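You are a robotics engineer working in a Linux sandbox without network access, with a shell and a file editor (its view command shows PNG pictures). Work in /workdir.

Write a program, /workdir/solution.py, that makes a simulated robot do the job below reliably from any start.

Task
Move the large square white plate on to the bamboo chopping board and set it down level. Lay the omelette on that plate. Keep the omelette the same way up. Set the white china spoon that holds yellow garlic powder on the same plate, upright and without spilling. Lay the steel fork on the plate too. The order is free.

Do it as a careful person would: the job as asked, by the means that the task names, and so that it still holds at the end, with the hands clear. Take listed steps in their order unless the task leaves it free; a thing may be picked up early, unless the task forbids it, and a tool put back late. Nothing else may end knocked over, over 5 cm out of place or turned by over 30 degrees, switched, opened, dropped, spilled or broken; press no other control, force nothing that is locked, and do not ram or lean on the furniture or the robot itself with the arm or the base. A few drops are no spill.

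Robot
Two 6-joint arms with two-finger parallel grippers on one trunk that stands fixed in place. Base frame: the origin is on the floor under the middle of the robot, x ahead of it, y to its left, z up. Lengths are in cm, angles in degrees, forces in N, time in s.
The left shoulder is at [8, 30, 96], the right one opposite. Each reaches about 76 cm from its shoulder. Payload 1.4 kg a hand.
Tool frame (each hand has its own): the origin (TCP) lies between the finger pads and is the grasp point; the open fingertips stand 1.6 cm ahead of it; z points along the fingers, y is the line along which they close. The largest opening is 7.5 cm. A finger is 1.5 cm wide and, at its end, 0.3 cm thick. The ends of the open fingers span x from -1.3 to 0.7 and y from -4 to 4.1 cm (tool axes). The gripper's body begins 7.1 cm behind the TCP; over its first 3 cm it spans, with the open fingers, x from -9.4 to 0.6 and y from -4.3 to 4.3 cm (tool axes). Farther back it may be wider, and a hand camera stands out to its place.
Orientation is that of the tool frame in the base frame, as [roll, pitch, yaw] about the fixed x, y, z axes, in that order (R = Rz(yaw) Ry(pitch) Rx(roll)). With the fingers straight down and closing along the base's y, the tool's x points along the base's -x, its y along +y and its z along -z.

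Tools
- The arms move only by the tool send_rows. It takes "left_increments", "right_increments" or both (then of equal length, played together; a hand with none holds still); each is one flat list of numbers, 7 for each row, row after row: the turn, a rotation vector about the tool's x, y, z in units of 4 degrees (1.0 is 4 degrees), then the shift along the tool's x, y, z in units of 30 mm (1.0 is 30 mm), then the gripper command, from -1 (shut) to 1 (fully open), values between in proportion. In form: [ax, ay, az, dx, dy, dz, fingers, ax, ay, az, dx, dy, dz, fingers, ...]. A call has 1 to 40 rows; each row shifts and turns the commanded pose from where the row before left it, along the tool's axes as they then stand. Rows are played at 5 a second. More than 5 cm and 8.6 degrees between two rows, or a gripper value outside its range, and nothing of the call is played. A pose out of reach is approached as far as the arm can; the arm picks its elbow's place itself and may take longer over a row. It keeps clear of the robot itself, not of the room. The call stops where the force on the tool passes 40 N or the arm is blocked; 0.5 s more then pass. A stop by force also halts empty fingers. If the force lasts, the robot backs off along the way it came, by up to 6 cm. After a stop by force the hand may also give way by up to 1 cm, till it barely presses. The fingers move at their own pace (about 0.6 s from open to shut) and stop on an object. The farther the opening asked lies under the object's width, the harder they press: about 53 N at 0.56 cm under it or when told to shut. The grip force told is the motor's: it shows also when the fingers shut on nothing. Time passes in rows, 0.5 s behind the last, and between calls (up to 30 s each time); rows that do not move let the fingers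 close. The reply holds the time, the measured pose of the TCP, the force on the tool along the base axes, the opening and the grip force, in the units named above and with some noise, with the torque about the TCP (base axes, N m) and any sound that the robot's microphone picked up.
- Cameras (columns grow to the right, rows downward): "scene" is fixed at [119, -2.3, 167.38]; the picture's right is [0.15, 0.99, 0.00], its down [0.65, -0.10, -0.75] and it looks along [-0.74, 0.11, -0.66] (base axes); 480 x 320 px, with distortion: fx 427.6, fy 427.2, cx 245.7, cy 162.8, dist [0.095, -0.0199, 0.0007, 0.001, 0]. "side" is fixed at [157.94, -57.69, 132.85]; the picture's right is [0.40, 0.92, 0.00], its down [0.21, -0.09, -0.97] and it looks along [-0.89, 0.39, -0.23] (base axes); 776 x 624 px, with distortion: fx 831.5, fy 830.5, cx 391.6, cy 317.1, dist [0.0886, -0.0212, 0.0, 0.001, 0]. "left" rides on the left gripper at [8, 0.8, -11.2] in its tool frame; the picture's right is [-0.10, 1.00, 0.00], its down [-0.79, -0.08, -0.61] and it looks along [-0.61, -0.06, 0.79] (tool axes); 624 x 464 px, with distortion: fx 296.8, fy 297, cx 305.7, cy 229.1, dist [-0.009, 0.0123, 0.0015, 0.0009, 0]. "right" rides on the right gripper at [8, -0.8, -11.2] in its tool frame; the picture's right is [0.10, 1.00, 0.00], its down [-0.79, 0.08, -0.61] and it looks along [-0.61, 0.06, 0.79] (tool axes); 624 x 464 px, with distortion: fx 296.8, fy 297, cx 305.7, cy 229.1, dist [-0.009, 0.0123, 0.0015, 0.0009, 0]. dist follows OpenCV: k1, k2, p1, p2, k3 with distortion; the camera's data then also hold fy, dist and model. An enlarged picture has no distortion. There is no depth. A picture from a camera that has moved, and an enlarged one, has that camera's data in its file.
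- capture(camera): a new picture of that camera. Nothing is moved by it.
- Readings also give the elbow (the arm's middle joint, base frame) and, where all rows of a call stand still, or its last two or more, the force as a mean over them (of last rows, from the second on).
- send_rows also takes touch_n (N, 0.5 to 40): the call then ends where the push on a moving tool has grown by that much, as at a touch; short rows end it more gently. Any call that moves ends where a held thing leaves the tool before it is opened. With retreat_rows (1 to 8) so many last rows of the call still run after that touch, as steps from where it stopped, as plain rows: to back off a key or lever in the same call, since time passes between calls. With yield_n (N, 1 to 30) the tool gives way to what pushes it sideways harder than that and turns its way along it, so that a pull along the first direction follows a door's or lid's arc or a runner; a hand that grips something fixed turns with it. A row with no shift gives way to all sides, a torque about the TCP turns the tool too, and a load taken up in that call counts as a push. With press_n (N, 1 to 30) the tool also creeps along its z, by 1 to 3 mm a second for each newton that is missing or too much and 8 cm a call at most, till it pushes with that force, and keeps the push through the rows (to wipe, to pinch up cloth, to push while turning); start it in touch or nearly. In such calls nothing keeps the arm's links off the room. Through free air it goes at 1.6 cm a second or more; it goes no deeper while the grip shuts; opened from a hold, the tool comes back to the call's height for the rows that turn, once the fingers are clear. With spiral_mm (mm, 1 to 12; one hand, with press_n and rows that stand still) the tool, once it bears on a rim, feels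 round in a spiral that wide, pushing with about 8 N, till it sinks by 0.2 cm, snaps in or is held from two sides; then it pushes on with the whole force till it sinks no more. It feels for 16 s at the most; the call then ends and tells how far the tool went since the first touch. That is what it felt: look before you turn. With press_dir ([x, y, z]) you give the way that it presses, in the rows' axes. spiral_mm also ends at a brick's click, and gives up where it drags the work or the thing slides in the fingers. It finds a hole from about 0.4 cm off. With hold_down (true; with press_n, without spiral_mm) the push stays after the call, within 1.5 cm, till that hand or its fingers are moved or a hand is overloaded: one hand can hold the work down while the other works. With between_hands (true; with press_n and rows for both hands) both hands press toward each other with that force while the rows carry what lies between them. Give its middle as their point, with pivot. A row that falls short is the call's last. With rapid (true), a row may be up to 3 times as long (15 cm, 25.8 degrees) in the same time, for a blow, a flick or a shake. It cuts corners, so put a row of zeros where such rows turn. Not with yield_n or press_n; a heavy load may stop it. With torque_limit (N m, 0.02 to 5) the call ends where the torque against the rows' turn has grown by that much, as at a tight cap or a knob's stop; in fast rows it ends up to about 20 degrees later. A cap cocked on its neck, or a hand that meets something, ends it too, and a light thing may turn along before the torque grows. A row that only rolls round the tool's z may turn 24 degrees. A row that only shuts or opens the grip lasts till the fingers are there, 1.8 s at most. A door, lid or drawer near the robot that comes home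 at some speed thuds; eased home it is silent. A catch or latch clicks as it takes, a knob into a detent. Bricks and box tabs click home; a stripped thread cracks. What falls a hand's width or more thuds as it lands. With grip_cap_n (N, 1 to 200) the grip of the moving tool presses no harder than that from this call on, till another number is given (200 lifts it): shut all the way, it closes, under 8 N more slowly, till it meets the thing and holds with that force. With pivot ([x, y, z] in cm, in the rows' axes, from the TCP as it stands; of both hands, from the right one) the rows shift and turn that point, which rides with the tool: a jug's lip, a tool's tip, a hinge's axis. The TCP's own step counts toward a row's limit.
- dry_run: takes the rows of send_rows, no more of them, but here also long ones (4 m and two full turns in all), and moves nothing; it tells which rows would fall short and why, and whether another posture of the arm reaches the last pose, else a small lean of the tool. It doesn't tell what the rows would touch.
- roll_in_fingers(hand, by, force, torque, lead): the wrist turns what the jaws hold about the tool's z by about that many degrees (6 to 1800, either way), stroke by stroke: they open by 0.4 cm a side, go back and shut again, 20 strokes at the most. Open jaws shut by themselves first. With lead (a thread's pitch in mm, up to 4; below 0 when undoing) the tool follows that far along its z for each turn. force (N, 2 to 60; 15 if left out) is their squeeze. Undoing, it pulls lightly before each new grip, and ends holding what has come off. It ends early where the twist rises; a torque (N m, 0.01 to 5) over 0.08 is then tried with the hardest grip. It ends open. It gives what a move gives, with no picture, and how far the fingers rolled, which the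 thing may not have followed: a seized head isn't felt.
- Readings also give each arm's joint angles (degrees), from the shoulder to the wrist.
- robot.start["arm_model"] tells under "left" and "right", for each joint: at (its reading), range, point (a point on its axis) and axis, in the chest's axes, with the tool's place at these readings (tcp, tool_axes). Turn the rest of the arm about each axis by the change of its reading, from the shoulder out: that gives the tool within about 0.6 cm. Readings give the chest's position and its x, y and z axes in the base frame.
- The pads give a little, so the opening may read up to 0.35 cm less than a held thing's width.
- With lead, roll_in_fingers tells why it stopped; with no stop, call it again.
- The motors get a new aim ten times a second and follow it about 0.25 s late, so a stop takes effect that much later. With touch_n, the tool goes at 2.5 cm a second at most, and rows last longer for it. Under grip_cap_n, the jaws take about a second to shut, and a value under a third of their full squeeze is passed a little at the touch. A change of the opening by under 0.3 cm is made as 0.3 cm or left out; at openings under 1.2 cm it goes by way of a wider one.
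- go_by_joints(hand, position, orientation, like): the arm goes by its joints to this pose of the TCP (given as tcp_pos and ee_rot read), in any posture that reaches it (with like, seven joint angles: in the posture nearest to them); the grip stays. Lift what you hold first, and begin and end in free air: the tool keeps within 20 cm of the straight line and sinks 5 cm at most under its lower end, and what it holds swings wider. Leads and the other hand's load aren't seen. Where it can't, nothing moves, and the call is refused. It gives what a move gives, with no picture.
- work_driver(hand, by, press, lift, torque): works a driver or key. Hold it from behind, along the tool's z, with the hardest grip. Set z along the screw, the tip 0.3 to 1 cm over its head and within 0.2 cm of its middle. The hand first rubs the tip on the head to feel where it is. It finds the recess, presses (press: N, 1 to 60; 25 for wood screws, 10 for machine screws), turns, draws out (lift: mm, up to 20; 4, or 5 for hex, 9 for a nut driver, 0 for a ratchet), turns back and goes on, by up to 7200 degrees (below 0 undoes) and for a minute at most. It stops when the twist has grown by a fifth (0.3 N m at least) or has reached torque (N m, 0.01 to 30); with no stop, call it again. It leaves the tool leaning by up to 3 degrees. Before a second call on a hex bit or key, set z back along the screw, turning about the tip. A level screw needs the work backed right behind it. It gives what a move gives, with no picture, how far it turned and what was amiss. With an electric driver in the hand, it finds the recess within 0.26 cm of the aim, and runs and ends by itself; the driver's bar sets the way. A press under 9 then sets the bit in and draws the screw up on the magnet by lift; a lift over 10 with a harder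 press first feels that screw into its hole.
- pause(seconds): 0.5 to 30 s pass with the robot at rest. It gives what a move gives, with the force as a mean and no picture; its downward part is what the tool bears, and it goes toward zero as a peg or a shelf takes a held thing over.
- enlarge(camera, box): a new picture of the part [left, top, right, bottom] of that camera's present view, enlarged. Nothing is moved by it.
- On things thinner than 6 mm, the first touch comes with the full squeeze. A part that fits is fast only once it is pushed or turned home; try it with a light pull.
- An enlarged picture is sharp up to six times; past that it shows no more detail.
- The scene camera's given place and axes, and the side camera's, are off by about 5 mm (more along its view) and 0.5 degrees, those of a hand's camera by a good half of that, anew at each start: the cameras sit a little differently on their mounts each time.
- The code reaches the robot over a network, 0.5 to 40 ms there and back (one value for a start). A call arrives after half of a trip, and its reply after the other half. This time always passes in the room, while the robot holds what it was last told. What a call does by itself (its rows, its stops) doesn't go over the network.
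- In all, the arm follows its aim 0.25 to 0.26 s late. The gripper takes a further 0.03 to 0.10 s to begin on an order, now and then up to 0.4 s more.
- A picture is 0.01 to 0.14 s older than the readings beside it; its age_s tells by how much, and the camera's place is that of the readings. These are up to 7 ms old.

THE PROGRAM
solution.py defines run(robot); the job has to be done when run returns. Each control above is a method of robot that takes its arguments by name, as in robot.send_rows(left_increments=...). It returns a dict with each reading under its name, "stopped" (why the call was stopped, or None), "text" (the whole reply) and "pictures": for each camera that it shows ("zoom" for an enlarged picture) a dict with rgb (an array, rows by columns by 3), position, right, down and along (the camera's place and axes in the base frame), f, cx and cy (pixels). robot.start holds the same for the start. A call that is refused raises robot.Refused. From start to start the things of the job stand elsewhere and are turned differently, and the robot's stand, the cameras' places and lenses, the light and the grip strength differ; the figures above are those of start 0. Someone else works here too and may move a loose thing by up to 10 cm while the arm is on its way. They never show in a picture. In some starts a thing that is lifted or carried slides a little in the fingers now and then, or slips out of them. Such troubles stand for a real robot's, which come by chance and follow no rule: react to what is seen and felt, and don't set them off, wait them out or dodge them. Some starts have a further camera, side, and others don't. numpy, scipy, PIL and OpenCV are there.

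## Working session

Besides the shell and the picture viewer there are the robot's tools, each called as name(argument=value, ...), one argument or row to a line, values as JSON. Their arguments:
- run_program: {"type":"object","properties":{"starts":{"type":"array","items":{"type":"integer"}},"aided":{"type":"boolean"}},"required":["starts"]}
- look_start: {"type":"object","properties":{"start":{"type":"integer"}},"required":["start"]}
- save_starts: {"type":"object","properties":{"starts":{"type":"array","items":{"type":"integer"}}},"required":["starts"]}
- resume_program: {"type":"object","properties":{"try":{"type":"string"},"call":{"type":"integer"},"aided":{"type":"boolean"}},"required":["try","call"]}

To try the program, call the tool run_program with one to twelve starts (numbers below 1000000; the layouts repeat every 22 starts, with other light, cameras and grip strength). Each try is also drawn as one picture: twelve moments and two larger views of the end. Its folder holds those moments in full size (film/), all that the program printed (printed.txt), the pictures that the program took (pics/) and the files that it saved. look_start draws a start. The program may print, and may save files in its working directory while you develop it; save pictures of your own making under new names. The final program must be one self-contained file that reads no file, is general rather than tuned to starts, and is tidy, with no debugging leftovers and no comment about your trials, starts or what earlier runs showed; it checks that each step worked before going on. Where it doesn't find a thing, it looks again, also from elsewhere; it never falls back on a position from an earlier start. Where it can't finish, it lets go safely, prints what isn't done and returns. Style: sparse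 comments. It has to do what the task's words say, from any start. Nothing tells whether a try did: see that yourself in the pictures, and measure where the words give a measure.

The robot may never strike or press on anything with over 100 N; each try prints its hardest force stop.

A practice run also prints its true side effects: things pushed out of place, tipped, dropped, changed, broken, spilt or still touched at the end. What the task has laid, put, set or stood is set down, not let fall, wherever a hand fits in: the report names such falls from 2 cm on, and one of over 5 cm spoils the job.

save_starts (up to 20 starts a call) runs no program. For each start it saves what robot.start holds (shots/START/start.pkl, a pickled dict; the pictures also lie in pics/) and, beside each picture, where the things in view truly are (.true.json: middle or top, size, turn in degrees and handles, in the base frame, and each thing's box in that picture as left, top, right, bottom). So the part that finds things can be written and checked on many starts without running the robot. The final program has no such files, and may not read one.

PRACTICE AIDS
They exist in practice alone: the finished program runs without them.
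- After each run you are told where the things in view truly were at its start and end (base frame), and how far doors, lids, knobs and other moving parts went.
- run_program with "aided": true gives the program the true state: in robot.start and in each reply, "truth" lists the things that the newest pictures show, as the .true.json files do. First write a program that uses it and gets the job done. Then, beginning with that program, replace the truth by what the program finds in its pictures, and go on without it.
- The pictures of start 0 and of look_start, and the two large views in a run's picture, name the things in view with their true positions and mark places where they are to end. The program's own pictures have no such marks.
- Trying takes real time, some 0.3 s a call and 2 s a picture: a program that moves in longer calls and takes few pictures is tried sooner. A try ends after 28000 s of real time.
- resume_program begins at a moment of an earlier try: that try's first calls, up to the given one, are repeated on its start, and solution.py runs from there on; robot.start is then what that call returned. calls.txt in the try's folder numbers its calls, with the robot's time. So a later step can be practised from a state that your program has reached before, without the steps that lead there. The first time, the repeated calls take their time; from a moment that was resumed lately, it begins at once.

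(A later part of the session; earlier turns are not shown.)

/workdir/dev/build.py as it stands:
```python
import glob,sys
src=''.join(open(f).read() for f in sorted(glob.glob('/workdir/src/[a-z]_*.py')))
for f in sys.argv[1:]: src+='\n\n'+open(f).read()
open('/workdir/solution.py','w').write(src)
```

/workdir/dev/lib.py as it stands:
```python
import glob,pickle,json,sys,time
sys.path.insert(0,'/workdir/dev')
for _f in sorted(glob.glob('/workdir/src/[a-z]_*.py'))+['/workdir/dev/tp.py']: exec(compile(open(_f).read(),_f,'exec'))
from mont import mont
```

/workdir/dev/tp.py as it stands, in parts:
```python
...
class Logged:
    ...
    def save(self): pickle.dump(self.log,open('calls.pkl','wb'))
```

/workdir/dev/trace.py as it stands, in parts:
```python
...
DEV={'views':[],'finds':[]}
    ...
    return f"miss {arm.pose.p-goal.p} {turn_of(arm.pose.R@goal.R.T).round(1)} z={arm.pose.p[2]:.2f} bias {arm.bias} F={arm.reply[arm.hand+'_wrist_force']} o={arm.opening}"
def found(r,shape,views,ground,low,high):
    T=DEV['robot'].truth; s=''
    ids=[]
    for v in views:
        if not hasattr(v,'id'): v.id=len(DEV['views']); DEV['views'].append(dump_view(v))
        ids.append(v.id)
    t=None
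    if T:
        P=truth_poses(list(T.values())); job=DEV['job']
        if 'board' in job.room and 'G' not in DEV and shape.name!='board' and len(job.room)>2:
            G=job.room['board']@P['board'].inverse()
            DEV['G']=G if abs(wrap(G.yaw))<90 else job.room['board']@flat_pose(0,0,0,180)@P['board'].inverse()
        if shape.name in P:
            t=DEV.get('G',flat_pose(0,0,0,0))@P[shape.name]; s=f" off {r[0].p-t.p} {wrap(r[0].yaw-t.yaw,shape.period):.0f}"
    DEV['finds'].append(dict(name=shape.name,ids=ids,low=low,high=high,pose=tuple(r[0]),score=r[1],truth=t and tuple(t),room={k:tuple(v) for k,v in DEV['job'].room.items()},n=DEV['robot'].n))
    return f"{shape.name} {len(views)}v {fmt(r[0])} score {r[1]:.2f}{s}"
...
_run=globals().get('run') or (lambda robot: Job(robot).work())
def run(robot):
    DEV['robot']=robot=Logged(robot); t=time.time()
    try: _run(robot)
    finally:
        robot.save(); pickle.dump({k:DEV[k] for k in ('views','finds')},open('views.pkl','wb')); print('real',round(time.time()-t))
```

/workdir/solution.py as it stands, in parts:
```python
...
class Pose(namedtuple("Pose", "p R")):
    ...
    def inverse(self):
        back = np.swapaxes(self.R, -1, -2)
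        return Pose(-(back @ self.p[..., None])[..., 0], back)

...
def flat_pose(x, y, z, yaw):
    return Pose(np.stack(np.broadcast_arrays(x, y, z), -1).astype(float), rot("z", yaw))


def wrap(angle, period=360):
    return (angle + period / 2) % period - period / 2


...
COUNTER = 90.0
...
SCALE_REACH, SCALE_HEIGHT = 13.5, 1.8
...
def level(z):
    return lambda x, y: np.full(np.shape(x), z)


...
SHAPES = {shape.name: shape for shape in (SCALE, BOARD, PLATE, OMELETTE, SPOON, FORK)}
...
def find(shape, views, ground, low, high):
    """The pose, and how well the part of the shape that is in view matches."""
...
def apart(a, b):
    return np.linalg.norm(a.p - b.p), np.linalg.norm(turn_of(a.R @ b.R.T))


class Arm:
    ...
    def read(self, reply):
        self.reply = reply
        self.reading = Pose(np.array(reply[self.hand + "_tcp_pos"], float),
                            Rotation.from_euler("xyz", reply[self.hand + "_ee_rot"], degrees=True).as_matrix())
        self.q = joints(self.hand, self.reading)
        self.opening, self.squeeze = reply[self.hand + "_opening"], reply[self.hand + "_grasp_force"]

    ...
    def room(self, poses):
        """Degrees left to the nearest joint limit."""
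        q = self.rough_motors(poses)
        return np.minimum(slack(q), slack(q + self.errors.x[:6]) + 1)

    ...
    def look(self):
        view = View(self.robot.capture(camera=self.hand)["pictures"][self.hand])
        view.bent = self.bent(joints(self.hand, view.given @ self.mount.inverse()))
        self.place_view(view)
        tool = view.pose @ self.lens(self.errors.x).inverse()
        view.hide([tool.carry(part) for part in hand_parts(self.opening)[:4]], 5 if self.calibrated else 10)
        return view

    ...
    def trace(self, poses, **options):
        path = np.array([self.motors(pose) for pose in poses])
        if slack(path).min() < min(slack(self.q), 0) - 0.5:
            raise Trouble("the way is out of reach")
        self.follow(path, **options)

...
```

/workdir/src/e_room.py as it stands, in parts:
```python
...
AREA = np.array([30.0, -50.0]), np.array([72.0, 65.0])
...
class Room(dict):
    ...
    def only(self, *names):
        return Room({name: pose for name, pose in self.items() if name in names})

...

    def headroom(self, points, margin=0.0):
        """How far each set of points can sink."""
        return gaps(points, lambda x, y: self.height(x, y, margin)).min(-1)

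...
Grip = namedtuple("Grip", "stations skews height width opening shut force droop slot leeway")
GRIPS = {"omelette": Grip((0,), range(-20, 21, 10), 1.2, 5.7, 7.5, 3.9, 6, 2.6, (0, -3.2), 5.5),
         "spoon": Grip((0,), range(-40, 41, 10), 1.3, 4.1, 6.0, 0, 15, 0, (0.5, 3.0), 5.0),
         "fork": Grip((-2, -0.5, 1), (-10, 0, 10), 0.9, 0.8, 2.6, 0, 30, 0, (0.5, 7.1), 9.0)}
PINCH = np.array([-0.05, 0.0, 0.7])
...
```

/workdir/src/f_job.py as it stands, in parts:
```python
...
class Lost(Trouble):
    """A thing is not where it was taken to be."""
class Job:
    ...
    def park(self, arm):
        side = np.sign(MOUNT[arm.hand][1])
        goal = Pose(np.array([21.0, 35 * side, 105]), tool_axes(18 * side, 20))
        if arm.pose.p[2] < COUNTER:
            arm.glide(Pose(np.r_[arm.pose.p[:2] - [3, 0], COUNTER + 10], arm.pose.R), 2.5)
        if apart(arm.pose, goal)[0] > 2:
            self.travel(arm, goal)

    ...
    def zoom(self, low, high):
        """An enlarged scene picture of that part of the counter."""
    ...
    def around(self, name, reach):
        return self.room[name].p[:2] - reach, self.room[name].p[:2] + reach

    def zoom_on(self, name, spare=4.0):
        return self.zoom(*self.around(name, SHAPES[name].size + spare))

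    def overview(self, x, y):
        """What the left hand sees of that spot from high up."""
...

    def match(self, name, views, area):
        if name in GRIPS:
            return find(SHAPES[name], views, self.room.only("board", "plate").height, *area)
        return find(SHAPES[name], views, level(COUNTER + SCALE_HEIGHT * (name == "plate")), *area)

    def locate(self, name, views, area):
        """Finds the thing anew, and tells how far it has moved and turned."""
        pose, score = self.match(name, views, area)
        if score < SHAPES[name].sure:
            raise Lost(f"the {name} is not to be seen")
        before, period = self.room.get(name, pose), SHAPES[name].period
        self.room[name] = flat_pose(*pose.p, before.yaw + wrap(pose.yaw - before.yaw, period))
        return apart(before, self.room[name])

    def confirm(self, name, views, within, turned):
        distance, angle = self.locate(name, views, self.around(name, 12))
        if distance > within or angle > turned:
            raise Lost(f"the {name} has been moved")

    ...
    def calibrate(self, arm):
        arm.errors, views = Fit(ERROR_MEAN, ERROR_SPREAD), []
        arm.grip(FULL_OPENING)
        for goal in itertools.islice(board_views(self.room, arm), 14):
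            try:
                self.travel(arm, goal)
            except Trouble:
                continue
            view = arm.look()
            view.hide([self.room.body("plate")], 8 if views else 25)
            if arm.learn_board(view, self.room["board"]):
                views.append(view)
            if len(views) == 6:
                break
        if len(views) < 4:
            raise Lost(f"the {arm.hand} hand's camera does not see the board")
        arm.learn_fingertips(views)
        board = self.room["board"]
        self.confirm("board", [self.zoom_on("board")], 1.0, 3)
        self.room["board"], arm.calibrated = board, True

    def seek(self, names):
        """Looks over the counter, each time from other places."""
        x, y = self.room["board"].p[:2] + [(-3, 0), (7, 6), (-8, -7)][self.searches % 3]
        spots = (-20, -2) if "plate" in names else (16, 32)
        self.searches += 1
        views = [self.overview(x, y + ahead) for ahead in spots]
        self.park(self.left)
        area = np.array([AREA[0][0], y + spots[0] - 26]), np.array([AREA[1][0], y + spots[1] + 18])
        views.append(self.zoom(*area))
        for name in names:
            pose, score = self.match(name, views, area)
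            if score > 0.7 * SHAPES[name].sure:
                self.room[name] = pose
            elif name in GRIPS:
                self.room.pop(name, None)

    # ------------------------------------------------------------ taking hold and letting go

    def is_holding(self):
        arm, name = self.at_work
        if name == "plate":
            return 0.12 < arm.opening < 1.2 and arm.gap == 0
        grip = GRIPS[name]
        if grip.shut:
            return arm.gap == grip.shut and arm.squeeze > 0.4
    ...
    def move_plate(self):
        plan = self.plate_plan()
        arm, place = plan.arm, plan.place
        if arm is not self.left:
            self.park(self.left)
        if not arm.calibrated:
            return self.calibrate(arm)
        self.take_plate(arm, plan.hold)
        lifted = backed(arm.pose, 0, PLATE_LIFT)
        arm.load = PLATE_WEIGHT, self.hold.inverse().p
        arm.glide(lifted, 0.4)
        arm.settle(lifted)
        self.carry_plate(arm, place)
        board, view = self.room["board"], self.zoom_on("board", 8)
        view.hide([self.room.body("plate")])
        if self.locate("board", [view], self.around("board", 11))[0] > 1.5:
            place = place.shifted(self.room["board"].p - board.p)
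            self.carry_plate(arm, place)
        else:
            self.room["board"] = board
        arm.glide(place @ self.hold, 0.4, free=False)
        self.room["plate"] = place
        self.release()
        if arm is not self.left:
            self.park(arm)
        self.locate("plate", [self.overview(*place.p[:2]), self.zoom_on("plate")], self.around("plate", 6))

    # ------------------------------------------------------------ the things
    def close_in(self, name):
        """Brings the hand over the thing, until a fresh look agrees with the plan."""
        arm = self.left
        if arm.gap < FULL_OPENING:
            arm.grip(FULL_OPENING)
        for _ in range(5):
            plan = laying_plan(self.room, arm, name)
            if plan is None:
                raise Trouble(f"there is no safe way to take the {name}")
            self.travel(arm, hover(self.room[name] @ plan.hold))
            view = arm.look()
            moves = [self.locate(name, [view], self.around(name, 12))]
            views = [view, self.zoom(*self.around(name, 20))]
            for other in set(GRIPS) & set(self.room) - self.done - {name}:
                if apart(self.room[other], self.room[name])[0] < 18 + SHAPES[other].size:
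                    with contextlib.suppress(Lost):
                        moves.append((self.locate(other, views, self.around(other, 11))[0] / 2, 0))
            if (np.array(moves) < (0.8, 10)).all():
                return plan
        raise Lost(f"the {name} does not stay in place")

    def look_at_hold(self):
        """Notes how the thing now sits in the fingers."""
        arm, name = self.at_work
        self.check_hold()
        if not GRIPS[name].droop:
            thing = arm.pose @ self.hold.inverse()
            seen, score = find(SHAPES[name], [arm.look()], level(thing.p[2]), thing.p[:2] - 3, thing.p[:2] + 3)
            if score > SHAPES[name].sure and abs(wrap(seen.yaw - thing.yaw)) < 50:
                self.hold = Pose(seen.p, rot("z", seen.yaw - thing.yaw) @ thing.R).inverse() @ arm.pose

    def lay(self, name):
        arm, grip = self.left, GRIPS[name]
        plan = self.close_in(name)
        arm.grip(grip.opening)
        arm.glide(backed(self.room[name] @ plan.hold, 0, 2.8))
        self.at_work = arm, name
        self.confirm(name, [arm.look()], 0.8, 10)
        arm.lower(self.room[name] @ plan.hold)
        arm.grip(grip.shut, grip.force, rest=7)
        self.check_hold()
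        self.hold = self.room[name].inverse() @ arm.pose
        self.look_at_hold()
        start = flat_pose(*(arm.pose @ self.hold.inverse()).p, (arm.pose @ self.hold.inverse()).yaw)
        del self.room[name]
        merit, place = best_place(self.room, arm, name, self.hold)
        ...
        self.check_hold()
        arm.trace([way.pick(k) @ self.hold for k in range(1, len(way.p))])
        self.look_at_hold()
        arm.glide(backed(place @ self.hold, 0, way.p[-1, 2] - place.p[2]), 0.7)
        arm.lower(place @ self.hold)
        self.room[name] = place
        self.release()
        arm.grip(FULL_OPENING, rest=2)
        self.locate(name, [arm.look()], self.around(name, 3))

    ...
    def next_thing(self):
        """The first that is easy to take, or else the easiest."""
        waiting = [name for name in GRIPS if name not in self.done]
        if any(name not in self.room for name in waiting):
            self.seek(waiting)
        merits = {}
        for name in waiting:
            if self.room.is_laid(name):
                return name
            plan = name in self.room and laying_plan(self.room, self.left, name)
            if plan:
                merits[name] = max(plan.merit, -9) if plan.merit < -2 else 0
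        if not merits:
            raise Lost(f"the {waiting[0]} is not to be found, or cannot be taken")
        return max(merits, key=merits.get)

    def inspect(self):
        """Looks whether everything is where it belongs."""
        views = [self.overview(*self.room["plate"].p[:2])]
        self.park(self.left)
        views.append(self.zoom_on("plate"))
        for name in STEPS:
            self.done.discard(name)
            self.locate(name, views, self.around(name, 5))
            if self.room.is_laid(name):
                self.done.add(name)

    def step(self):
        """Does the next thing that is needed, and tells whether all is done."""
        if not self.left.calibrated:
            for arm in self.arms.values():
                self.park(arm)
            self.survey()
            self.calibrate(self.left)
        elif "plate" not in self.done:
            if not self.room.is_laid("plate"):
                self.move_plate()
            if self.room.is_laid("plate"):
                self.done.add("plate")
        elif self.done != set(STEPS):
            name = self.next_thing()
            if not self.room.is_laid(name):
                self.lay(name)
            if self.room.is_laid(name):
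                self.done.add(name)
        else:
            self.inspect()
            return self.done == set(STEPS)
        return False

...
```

View /workdir/viz/a.png

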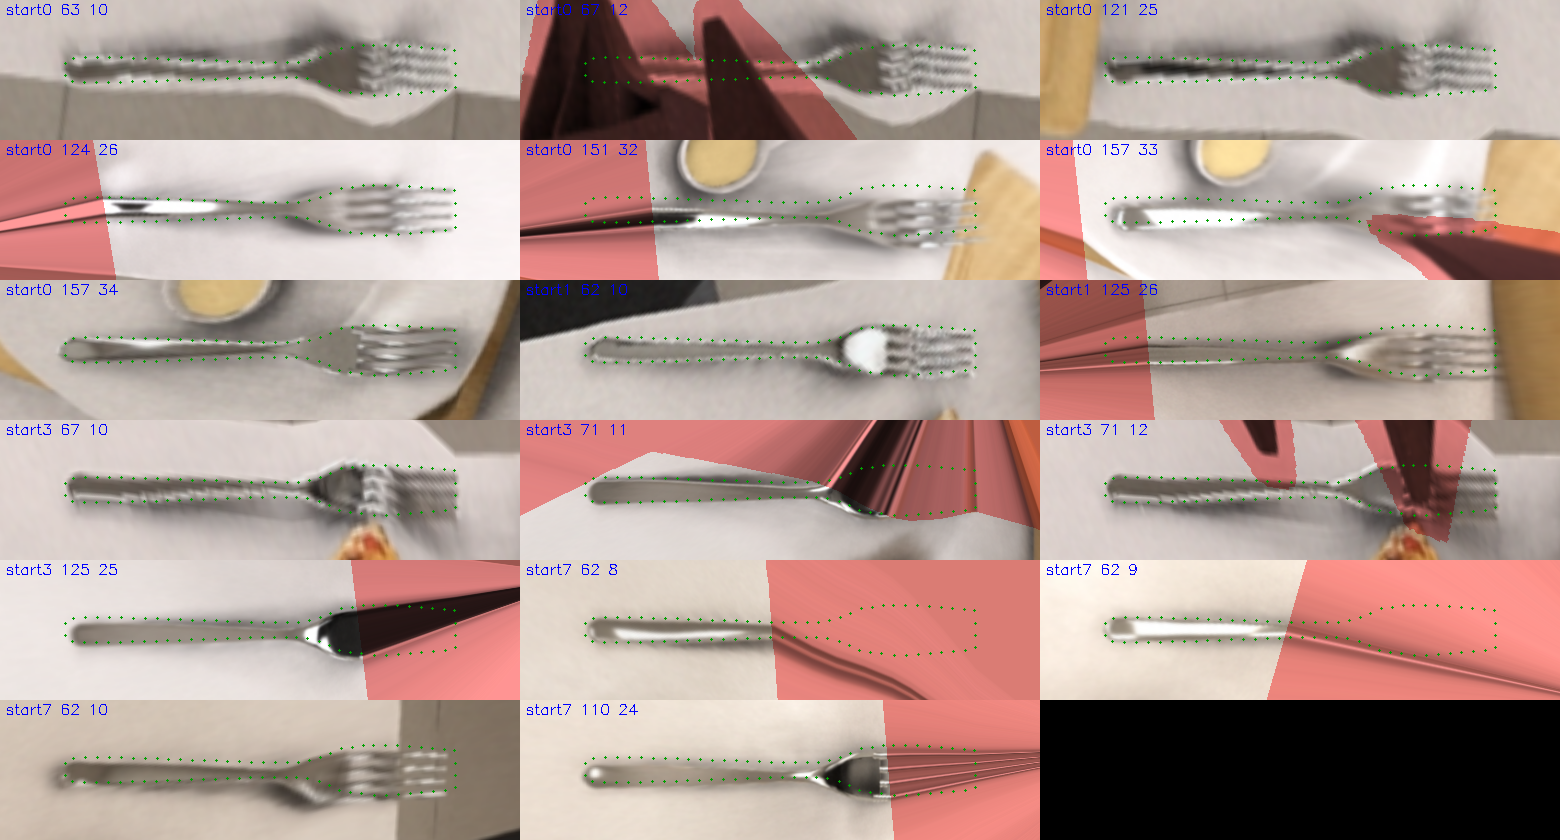

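```bash
cd /workdir && python3 - <<'EOF'
s=open('src/f_job.py').read()
def rep(a,b):
    global s
    assert s.count(a)==1,(s.count(a),a)
    s=s.replace(a,b)
a=s.index('    def match(self'); b=s.index('    def confirm(')
s=s[:a]+'''    def locate(self, name, views, area):
        """Finds the thing anew, and tells how far it has moved and turned."""
        shape, before = SHAPES[name], self.room.get(name)
        pose, evidence = find(shape, views, self.room.ground(name), *area, before)
        if evidence < 0.02:
            raise Lost(f"the {name} is not to be seen")
        before = before or pose
        self.room[name] = flat_pose(*pose.p, before.yaw + wrap(pose.yaw - before.yaw, shape.period))
        return apart(before, self.room[name])

'''+s[b:]
a=s.index('    def seek('); b=s.index('    # ------------------------------------------------------------ taking hold')
s=s[:a]+'''    def seek(self, names):
        """Looks over the whole counter; for what is missing, also with the hand from changing places."""
        self.park(self.left)
        (x0, y0), (x1, y1) = AREA
        views = [self.zoom((x0, y - 21), (x1, y + 21)) for y in np.linspace(y0 + 19, y1 - 19, 3)]
        for name in names:
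            self.room.pop(name, None)
        for again in (False, True):
            for name in set(names) - set(self.room):
                with contextlib.suppress(Lost):
                    self.locate(name, views, AREA)
                    area = self.around(name, 5)
                    close = self.zoom_on(name)
                    del self.room[name]
                    self.locate(name, [close] + views[3:], area)
            if again or set(names) <= set(self.room):
                return
            self.searches += 1
            x = (42, 52, 36)[self.searches % 3]
            views += [self.overview(x, y + 7 * (self.searches % 2)) for y in (-12, 10, 32, 48)]
            self.park(self.left)

'''+s[b:]
rep('''        if arm is not self.left:
            self.park(arm)
        self.locate("plate", [self.overview(*place.p[:2]), self.zoom_on("plate")], self.around("plate", 6))
''','''        self.park(arm)
        self.locate("plate", [self.zoom_on("plate")], self.around("plate", 6))
''')
rep('''            view = arm.look()
            moves = [self.locate(name, [view], self.around(name, 12))]
            views = [view, self.zoom(*self.around(name, 20))]
''','''            views = [arm.look(), self.zoom(*self.around(name, 20))]
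            moves = [self.locate(name, views, self.around(name, 12))]
''')
rep('< (0.8, 10)).all()','< (1.2, 10)).all()')
rep('self.confirm(name, [arm.look()], 0.8, 10)','self.confirm(name, [arm.look(), self.zoom_on(name)], 1.0, 10)')
a=s.index('        if not GRIPS[name].droop:'); b=s.index('    def lay(')
s=s[:a]+'''        thing = arm.pose @ self.hold.inverse()
        find(SHAPES[name], [arm.look(), self.zoom(thing.p[:2] - 14, thing.p[:2] + 14)], level(thing.p[2]), thing.p[:2] - 3, thing.p[:2] + 3, thing)

'''+s[b:]
rep('self.locate(name, [arm.look()], self.around(name, 3))','self.locate(name, [arm.look(), self.zoom_on("plate")], self.around(name, 4))')
rep('''        views = [self.overview(*self.room["plate"].p[:2])]
        self.park(self.left)
        views.append(self.zoom_on("plate"))
''','''        self.park(self.left)
        views = [self.zoom_on("plate")]
''')
rep('''        if any(name not in self.room for name in waiting):
            self.seek(waiting)''','''        if set(waiting) - set(self.room):
            self.seek(waiting)''')
rep('''        if not self.left.calibrated:
            for arm''','''        if not self.left.calibrated or not {"board", "plate"} <= set(self.room):
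            for arm''')
open('src/f_job.py','w').write(s)

s=open('src/e_room.py').read()
rep('''    def headroom(self''','''    def ground(self, name):
        """The height of what the thing can stand on."""
        if name in GRIPS:
            return self.only("board", "plate").height
        return level(COUNTER + SCALE_HEIGHT * (name == "plate"))

    def headroom(self''')
rep('2.6, (0, -3.2), 5.5)','2.6, (0, -4.3), 7.0)')
rep('(0.5, 3.0), 5.0)','(0.5, 4.6), 6.0)')
rep('(0.5, 7.1), 9.0)','(0.0, 0.6), 8.0)')
open('src/e_room.py','w').write(s)

s=open('dev/trace.py').read()
rep('def found(r,shape,views,ground,low,high):','def found(r,shape,views,ground,low,high,expected=None):')
rep("room={k:tuple(v)","expected=expected and tuple(expected),held=bool(DEV['job'].hold),room={k:tuple(v)")
rep('''    try: _run(robot)
    finally:
        robot.save();''','''    try:
        with open('trace.txt','w',buffering=1) as f, contextlib.redirect_stdout(f): _run(robot)
    finally:
        L=open('trace.txt').read().split('\\n')
        print('\\n'.join(l[:110] for l in L if ('!!' in l and 'close_in' not in l) or l.startswith(('Not done','   #')))[-700:])
        robot.save();''')
open('dev/trace.py','w').write(s)
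EOF
python3 dev/build.py dev/tp.py dev/trace.py && python3 -c "import ast;ast.parse(open('solution.py').read())" && cd dev && cat p2.py && time python3 p2.py 2>&1 | cut -c1-200 | tail -30
```

```text
from lib import *
class Fake:
    def __init__(s,st): s.start=st
for s in map(int,sys.argv[1:]) if sys.argv[1:] else range(22):
    st=pickle.load(open(f'shots/{s}/start.pkl','rb'))
    things={}
    for f in glob.glob(f'shots/{s}/pics/*.true.json'):
        d=json.load(open(f))
        for t in (d if isinstance(d,list) else d.get('things',d)): things[t['name']]=t
    room=Room(truth_poses(list(things.values()))); room['scale']=flat_pose(*room['plate'].p[:2],90,0)
    arms={h:Arm(Fake(st),h) for h in MOUNT}
    t=time.time(); out=f'{s:2d} '
    for h,a in arms.items():
        ps=plate_plans(room,a)
        if ps:
            p=ps[0]; g=room['plate']@p.hold
            out+=f"{h[0]} n={len(ps)} m={p.merit:.2f} dir={np.degrees(np.arctan2(*(g.p-room['plate'].p)[1::-1])):.0f} hd={np.degrees(np.arctan2(g.R[1,2],g.R[0,2])):.0f} sw={wrap(p.place.yaw-room['plate'].yaw):.0f} q={a.motors(g).round()} {a.motors(p.place@p.hold).round()} | "
            best=p
    print(out,round(time.time()-t,1)); room['plate']=best.place
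    for n in GRIPS:
        if n not in room: continue
        t=time.time(); p=laying_plan(room,arms['left'],n)
        if p is None: print('     ',n,'NONE',room[n].p,room[n].yaw); continue
        g=room[n]@p.hold; R=p.hold.R
        print(f"      {n:8s} m={p.merit:.2f} at {room[n].p[:2]} {room[n].yaw:.0f} skew={wrap(np.degrees(np.arctan2(R[1,1],R[0,1]))-90,180):.0f} lean={np.degrees(np.arcsin(-R[2,0])):.0f} bank={np.degrees(np.arcsin(R[2,1])):.0f} room={arms['left'].room(g):.0f},{arms['left'].room(p.place@p.hold):.0f} place={p.place.p-room['plate'].p} {p.place.yaw:.0f}",round(time.time()-t,1))
        room[n]=p.place
Traceback (most recent call last):
  File "/workdir/dev/p2.py", line 5, in <module>
    st=pickle.load(open(f'shots/{s}/start.pkl','rb'))
                   ~~~~^^^^^^^^^^^^^^^^^^^^^^^^^^^^^
FileNotFoundError: [Errno 2] No such file or directory: 'shots/0/start.pkl'
real	0m1.309s
user	0m1.193s
sys	0m0.251s
```

```bash
cd /workdir && time python3 dev/p2.py 2>&1 | grep -v " n=" | awk '{print $1,$2,$(NF-5),$(NF-4),$(NF-3),$(NF-2),$(NF-1)}' | paste - - - | cut -c1-190
```

```text
omelette m=-0.23 room=48,35 place=[-0.75 -4.35 1.42] -23	spoon m=-0.55 room=30,70 place=[1.33 4.43 1.22] 157	fork m=-0.12 room=34,27 place=[0.23 0.55 1.85] -23
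omelette m=-0.33 room=54,39 place=[-3.04 -3.2 1.43] -30	spoon m=-0.34 room=31,49 place=[1.9 4.22 1.23] 150	fork m=-0.27 room=27,37 place=[0.3 0.52 1.84] -30
omelette m=-0.23 room=48,35 place=[-0.75 -4.35 1.42] -23	spoon m=-0.43 room=30,49 place=[2.25 4.04 1.21] -23	fork m=-0.14 room=42,28 place=[0.23 0.55 1.87] 157
omelette m=-0.24 room=43,33 place=[-2.1 -3.88 1.44] -15	spoon m=-1.52 place=[0.74 4.57 1. ] 165	fork m=-0.19 room=27,30 place=[0.16 0.58 1.88] 165
omelette m=-0.24 room=43,33 place=[-2.1 -3.88 1.44] -15	spoon m=-1.45 room=32,48 place=[1.7 4.3 1.1] -15	fork m=-0.75 room=28,29 place=[0.16 0.58 1.88] 165
omelette m=-0.38 room=62,53 place=[-0.75 -4.35 1.43] -23	spoon m=-0.12 room=33,27 place=[2.25 4.04 1.22] -23	fork m=-0.14 room=30,28 place=[0.23 0.55 1.87] 157
omelette m=-0.23 room=48,35 place=[-0.75 -4.35 1.42] -23	spoon m=-0.60 room=30,38 place=[1.33 4.43 1.12] 157	fork m=-0.12 room=33,27 place=[0.23 0.55 1.85] -23
omelette m=-0.77 room=63,53 place=[-0.75 -4.35 1.38] -23	spoon m=-0.48 room=25,28 place=[1.33 4.43 1.22] 157	fork m=-0.14 room=43,28 place=[0.23 0.55 1.87] 157
omelette m=-0.23 room=48,35 place=[-0.75 -4.35 1.42] -23	spoon m=-0.18 room=28,45 place=[2.25 4.04 1.22] -23	fork m=-0.14 room=31,28 place=[0.23 0.55 1.87] 157
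omelette m=-0.23 room=48,35 place=[-0.75 -4.35 1.42] -23	spoon m=-0.14 room=26,28 place=[1.33 4.43 1.24] 157	fork m=-0.61 room=21,33 place=[0.23 0.55 1.87] 157
omelette m=-0.23 room=48,35 place=[-0.75 -4.35 1.42] -23	spoon m=-0.14 room=32,36 place=[2.25 4.04 1.22] -23	fork m=-0.12 room=33,27 place=[0.23 0.55 1.85] -23
omelette m=-0.23 room=48,35 place=[-0.75 -4.35 1.42] -23	spoon m=-0.40 room=24,28 place=[1.33 4.43 1.22] 157	fork m=-0.12 room=42,27 place=[0.23 0.55 1.85] -23
omelette m=-0.28 room=50,37 place=[-1.52 -4.14 1.42] -33	spoon m=-0.15 room=36,29 place=[2.1 4.12 1.23] 147	fork m=-0.15 room=35,28 place=[0.33 0.5 1.85] -33
omelette m=-0.23 room=48,35 place=[-0.75 -4.35 1.42] -23	spoon m=-0.11 room=37,28 place=[1.33 4.43 1.24] 157	fork m=-0.14 room=31,28 place=[0.23 0.55 1.87] 157
omelette m=-0.23 room=48,35 place=[-0.75 -4.35 1.42] -23	spoon m=-0.15 room=32,37 place=[1.33 4.43 1.23] 157	fork m=-0.12 room=37,27 place=[0.23 0.55 1.85] -23
omelette m=-0.23 room=48,35 place=[-0.75 -4.35 1.42] -23	spoon m=-0.18 room=33,45 place=[2.25 4.04 1.22] -23	fork m=-0.12 room=36,27 place=[0.23 0.55 1.85] -23
omelette m=-0.23 room=48,35 place=[-0.75 -4.35 1.42] -23	spoon m=-0.23 room=33,45 place=[1.33 4.43 1.21] 157	fork m=-0.14 room=33,28 place=[0.23 0.55 1.87] 157
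omelette m=-0.24 room=43,33 place=[-2.1 -3.88 1.44] -15	spoon m=-0.15 room=37,33 place=[0.74 4.57 1.23] 165	fork m=-0.18 room=33,33 place=[0.16 0.58 1.88] 165
omelette m=-0.23 room=48,35 place=[-0.75 -4.35 1.42] -23	spoon m=-0.68 room=27,45 place=[1.33 4.43 1.11] 157	fork m=-0.14 room=31,28 place=[0.23 0.55 1.87] 157
omelette m=-0.23 room=48,35 place=[-0.75 -4.35 1.42] -23	spoon m=-0.11 room=34,28 place=[1.33 4.43 1.24] 157	fork m=-0.14 room=43,28 place=[0.23 0.55 1.87] 157
omelette m=-0.23 room=48,35 place=[-0.75 -4.35 1.42] -23	spoon m=-0.13 room=27,28 place=[1.33 4.43 1.24] 157	fork m=-0.12 room=41,27 place=[0.23 0.55 1.85] -23
omelette m=-0.24 room=46,35 place=[-2.92 -3.31 1.44] -28	spoon m=-0.65 room=27,47 place=[2.62 3.81 1.09] -28	fork m=-0.31 room=25,29 place=[0.28 0.53 1.86] 152
real	0m16.188s
user	0m14.965s
sys	0m0.650s
```

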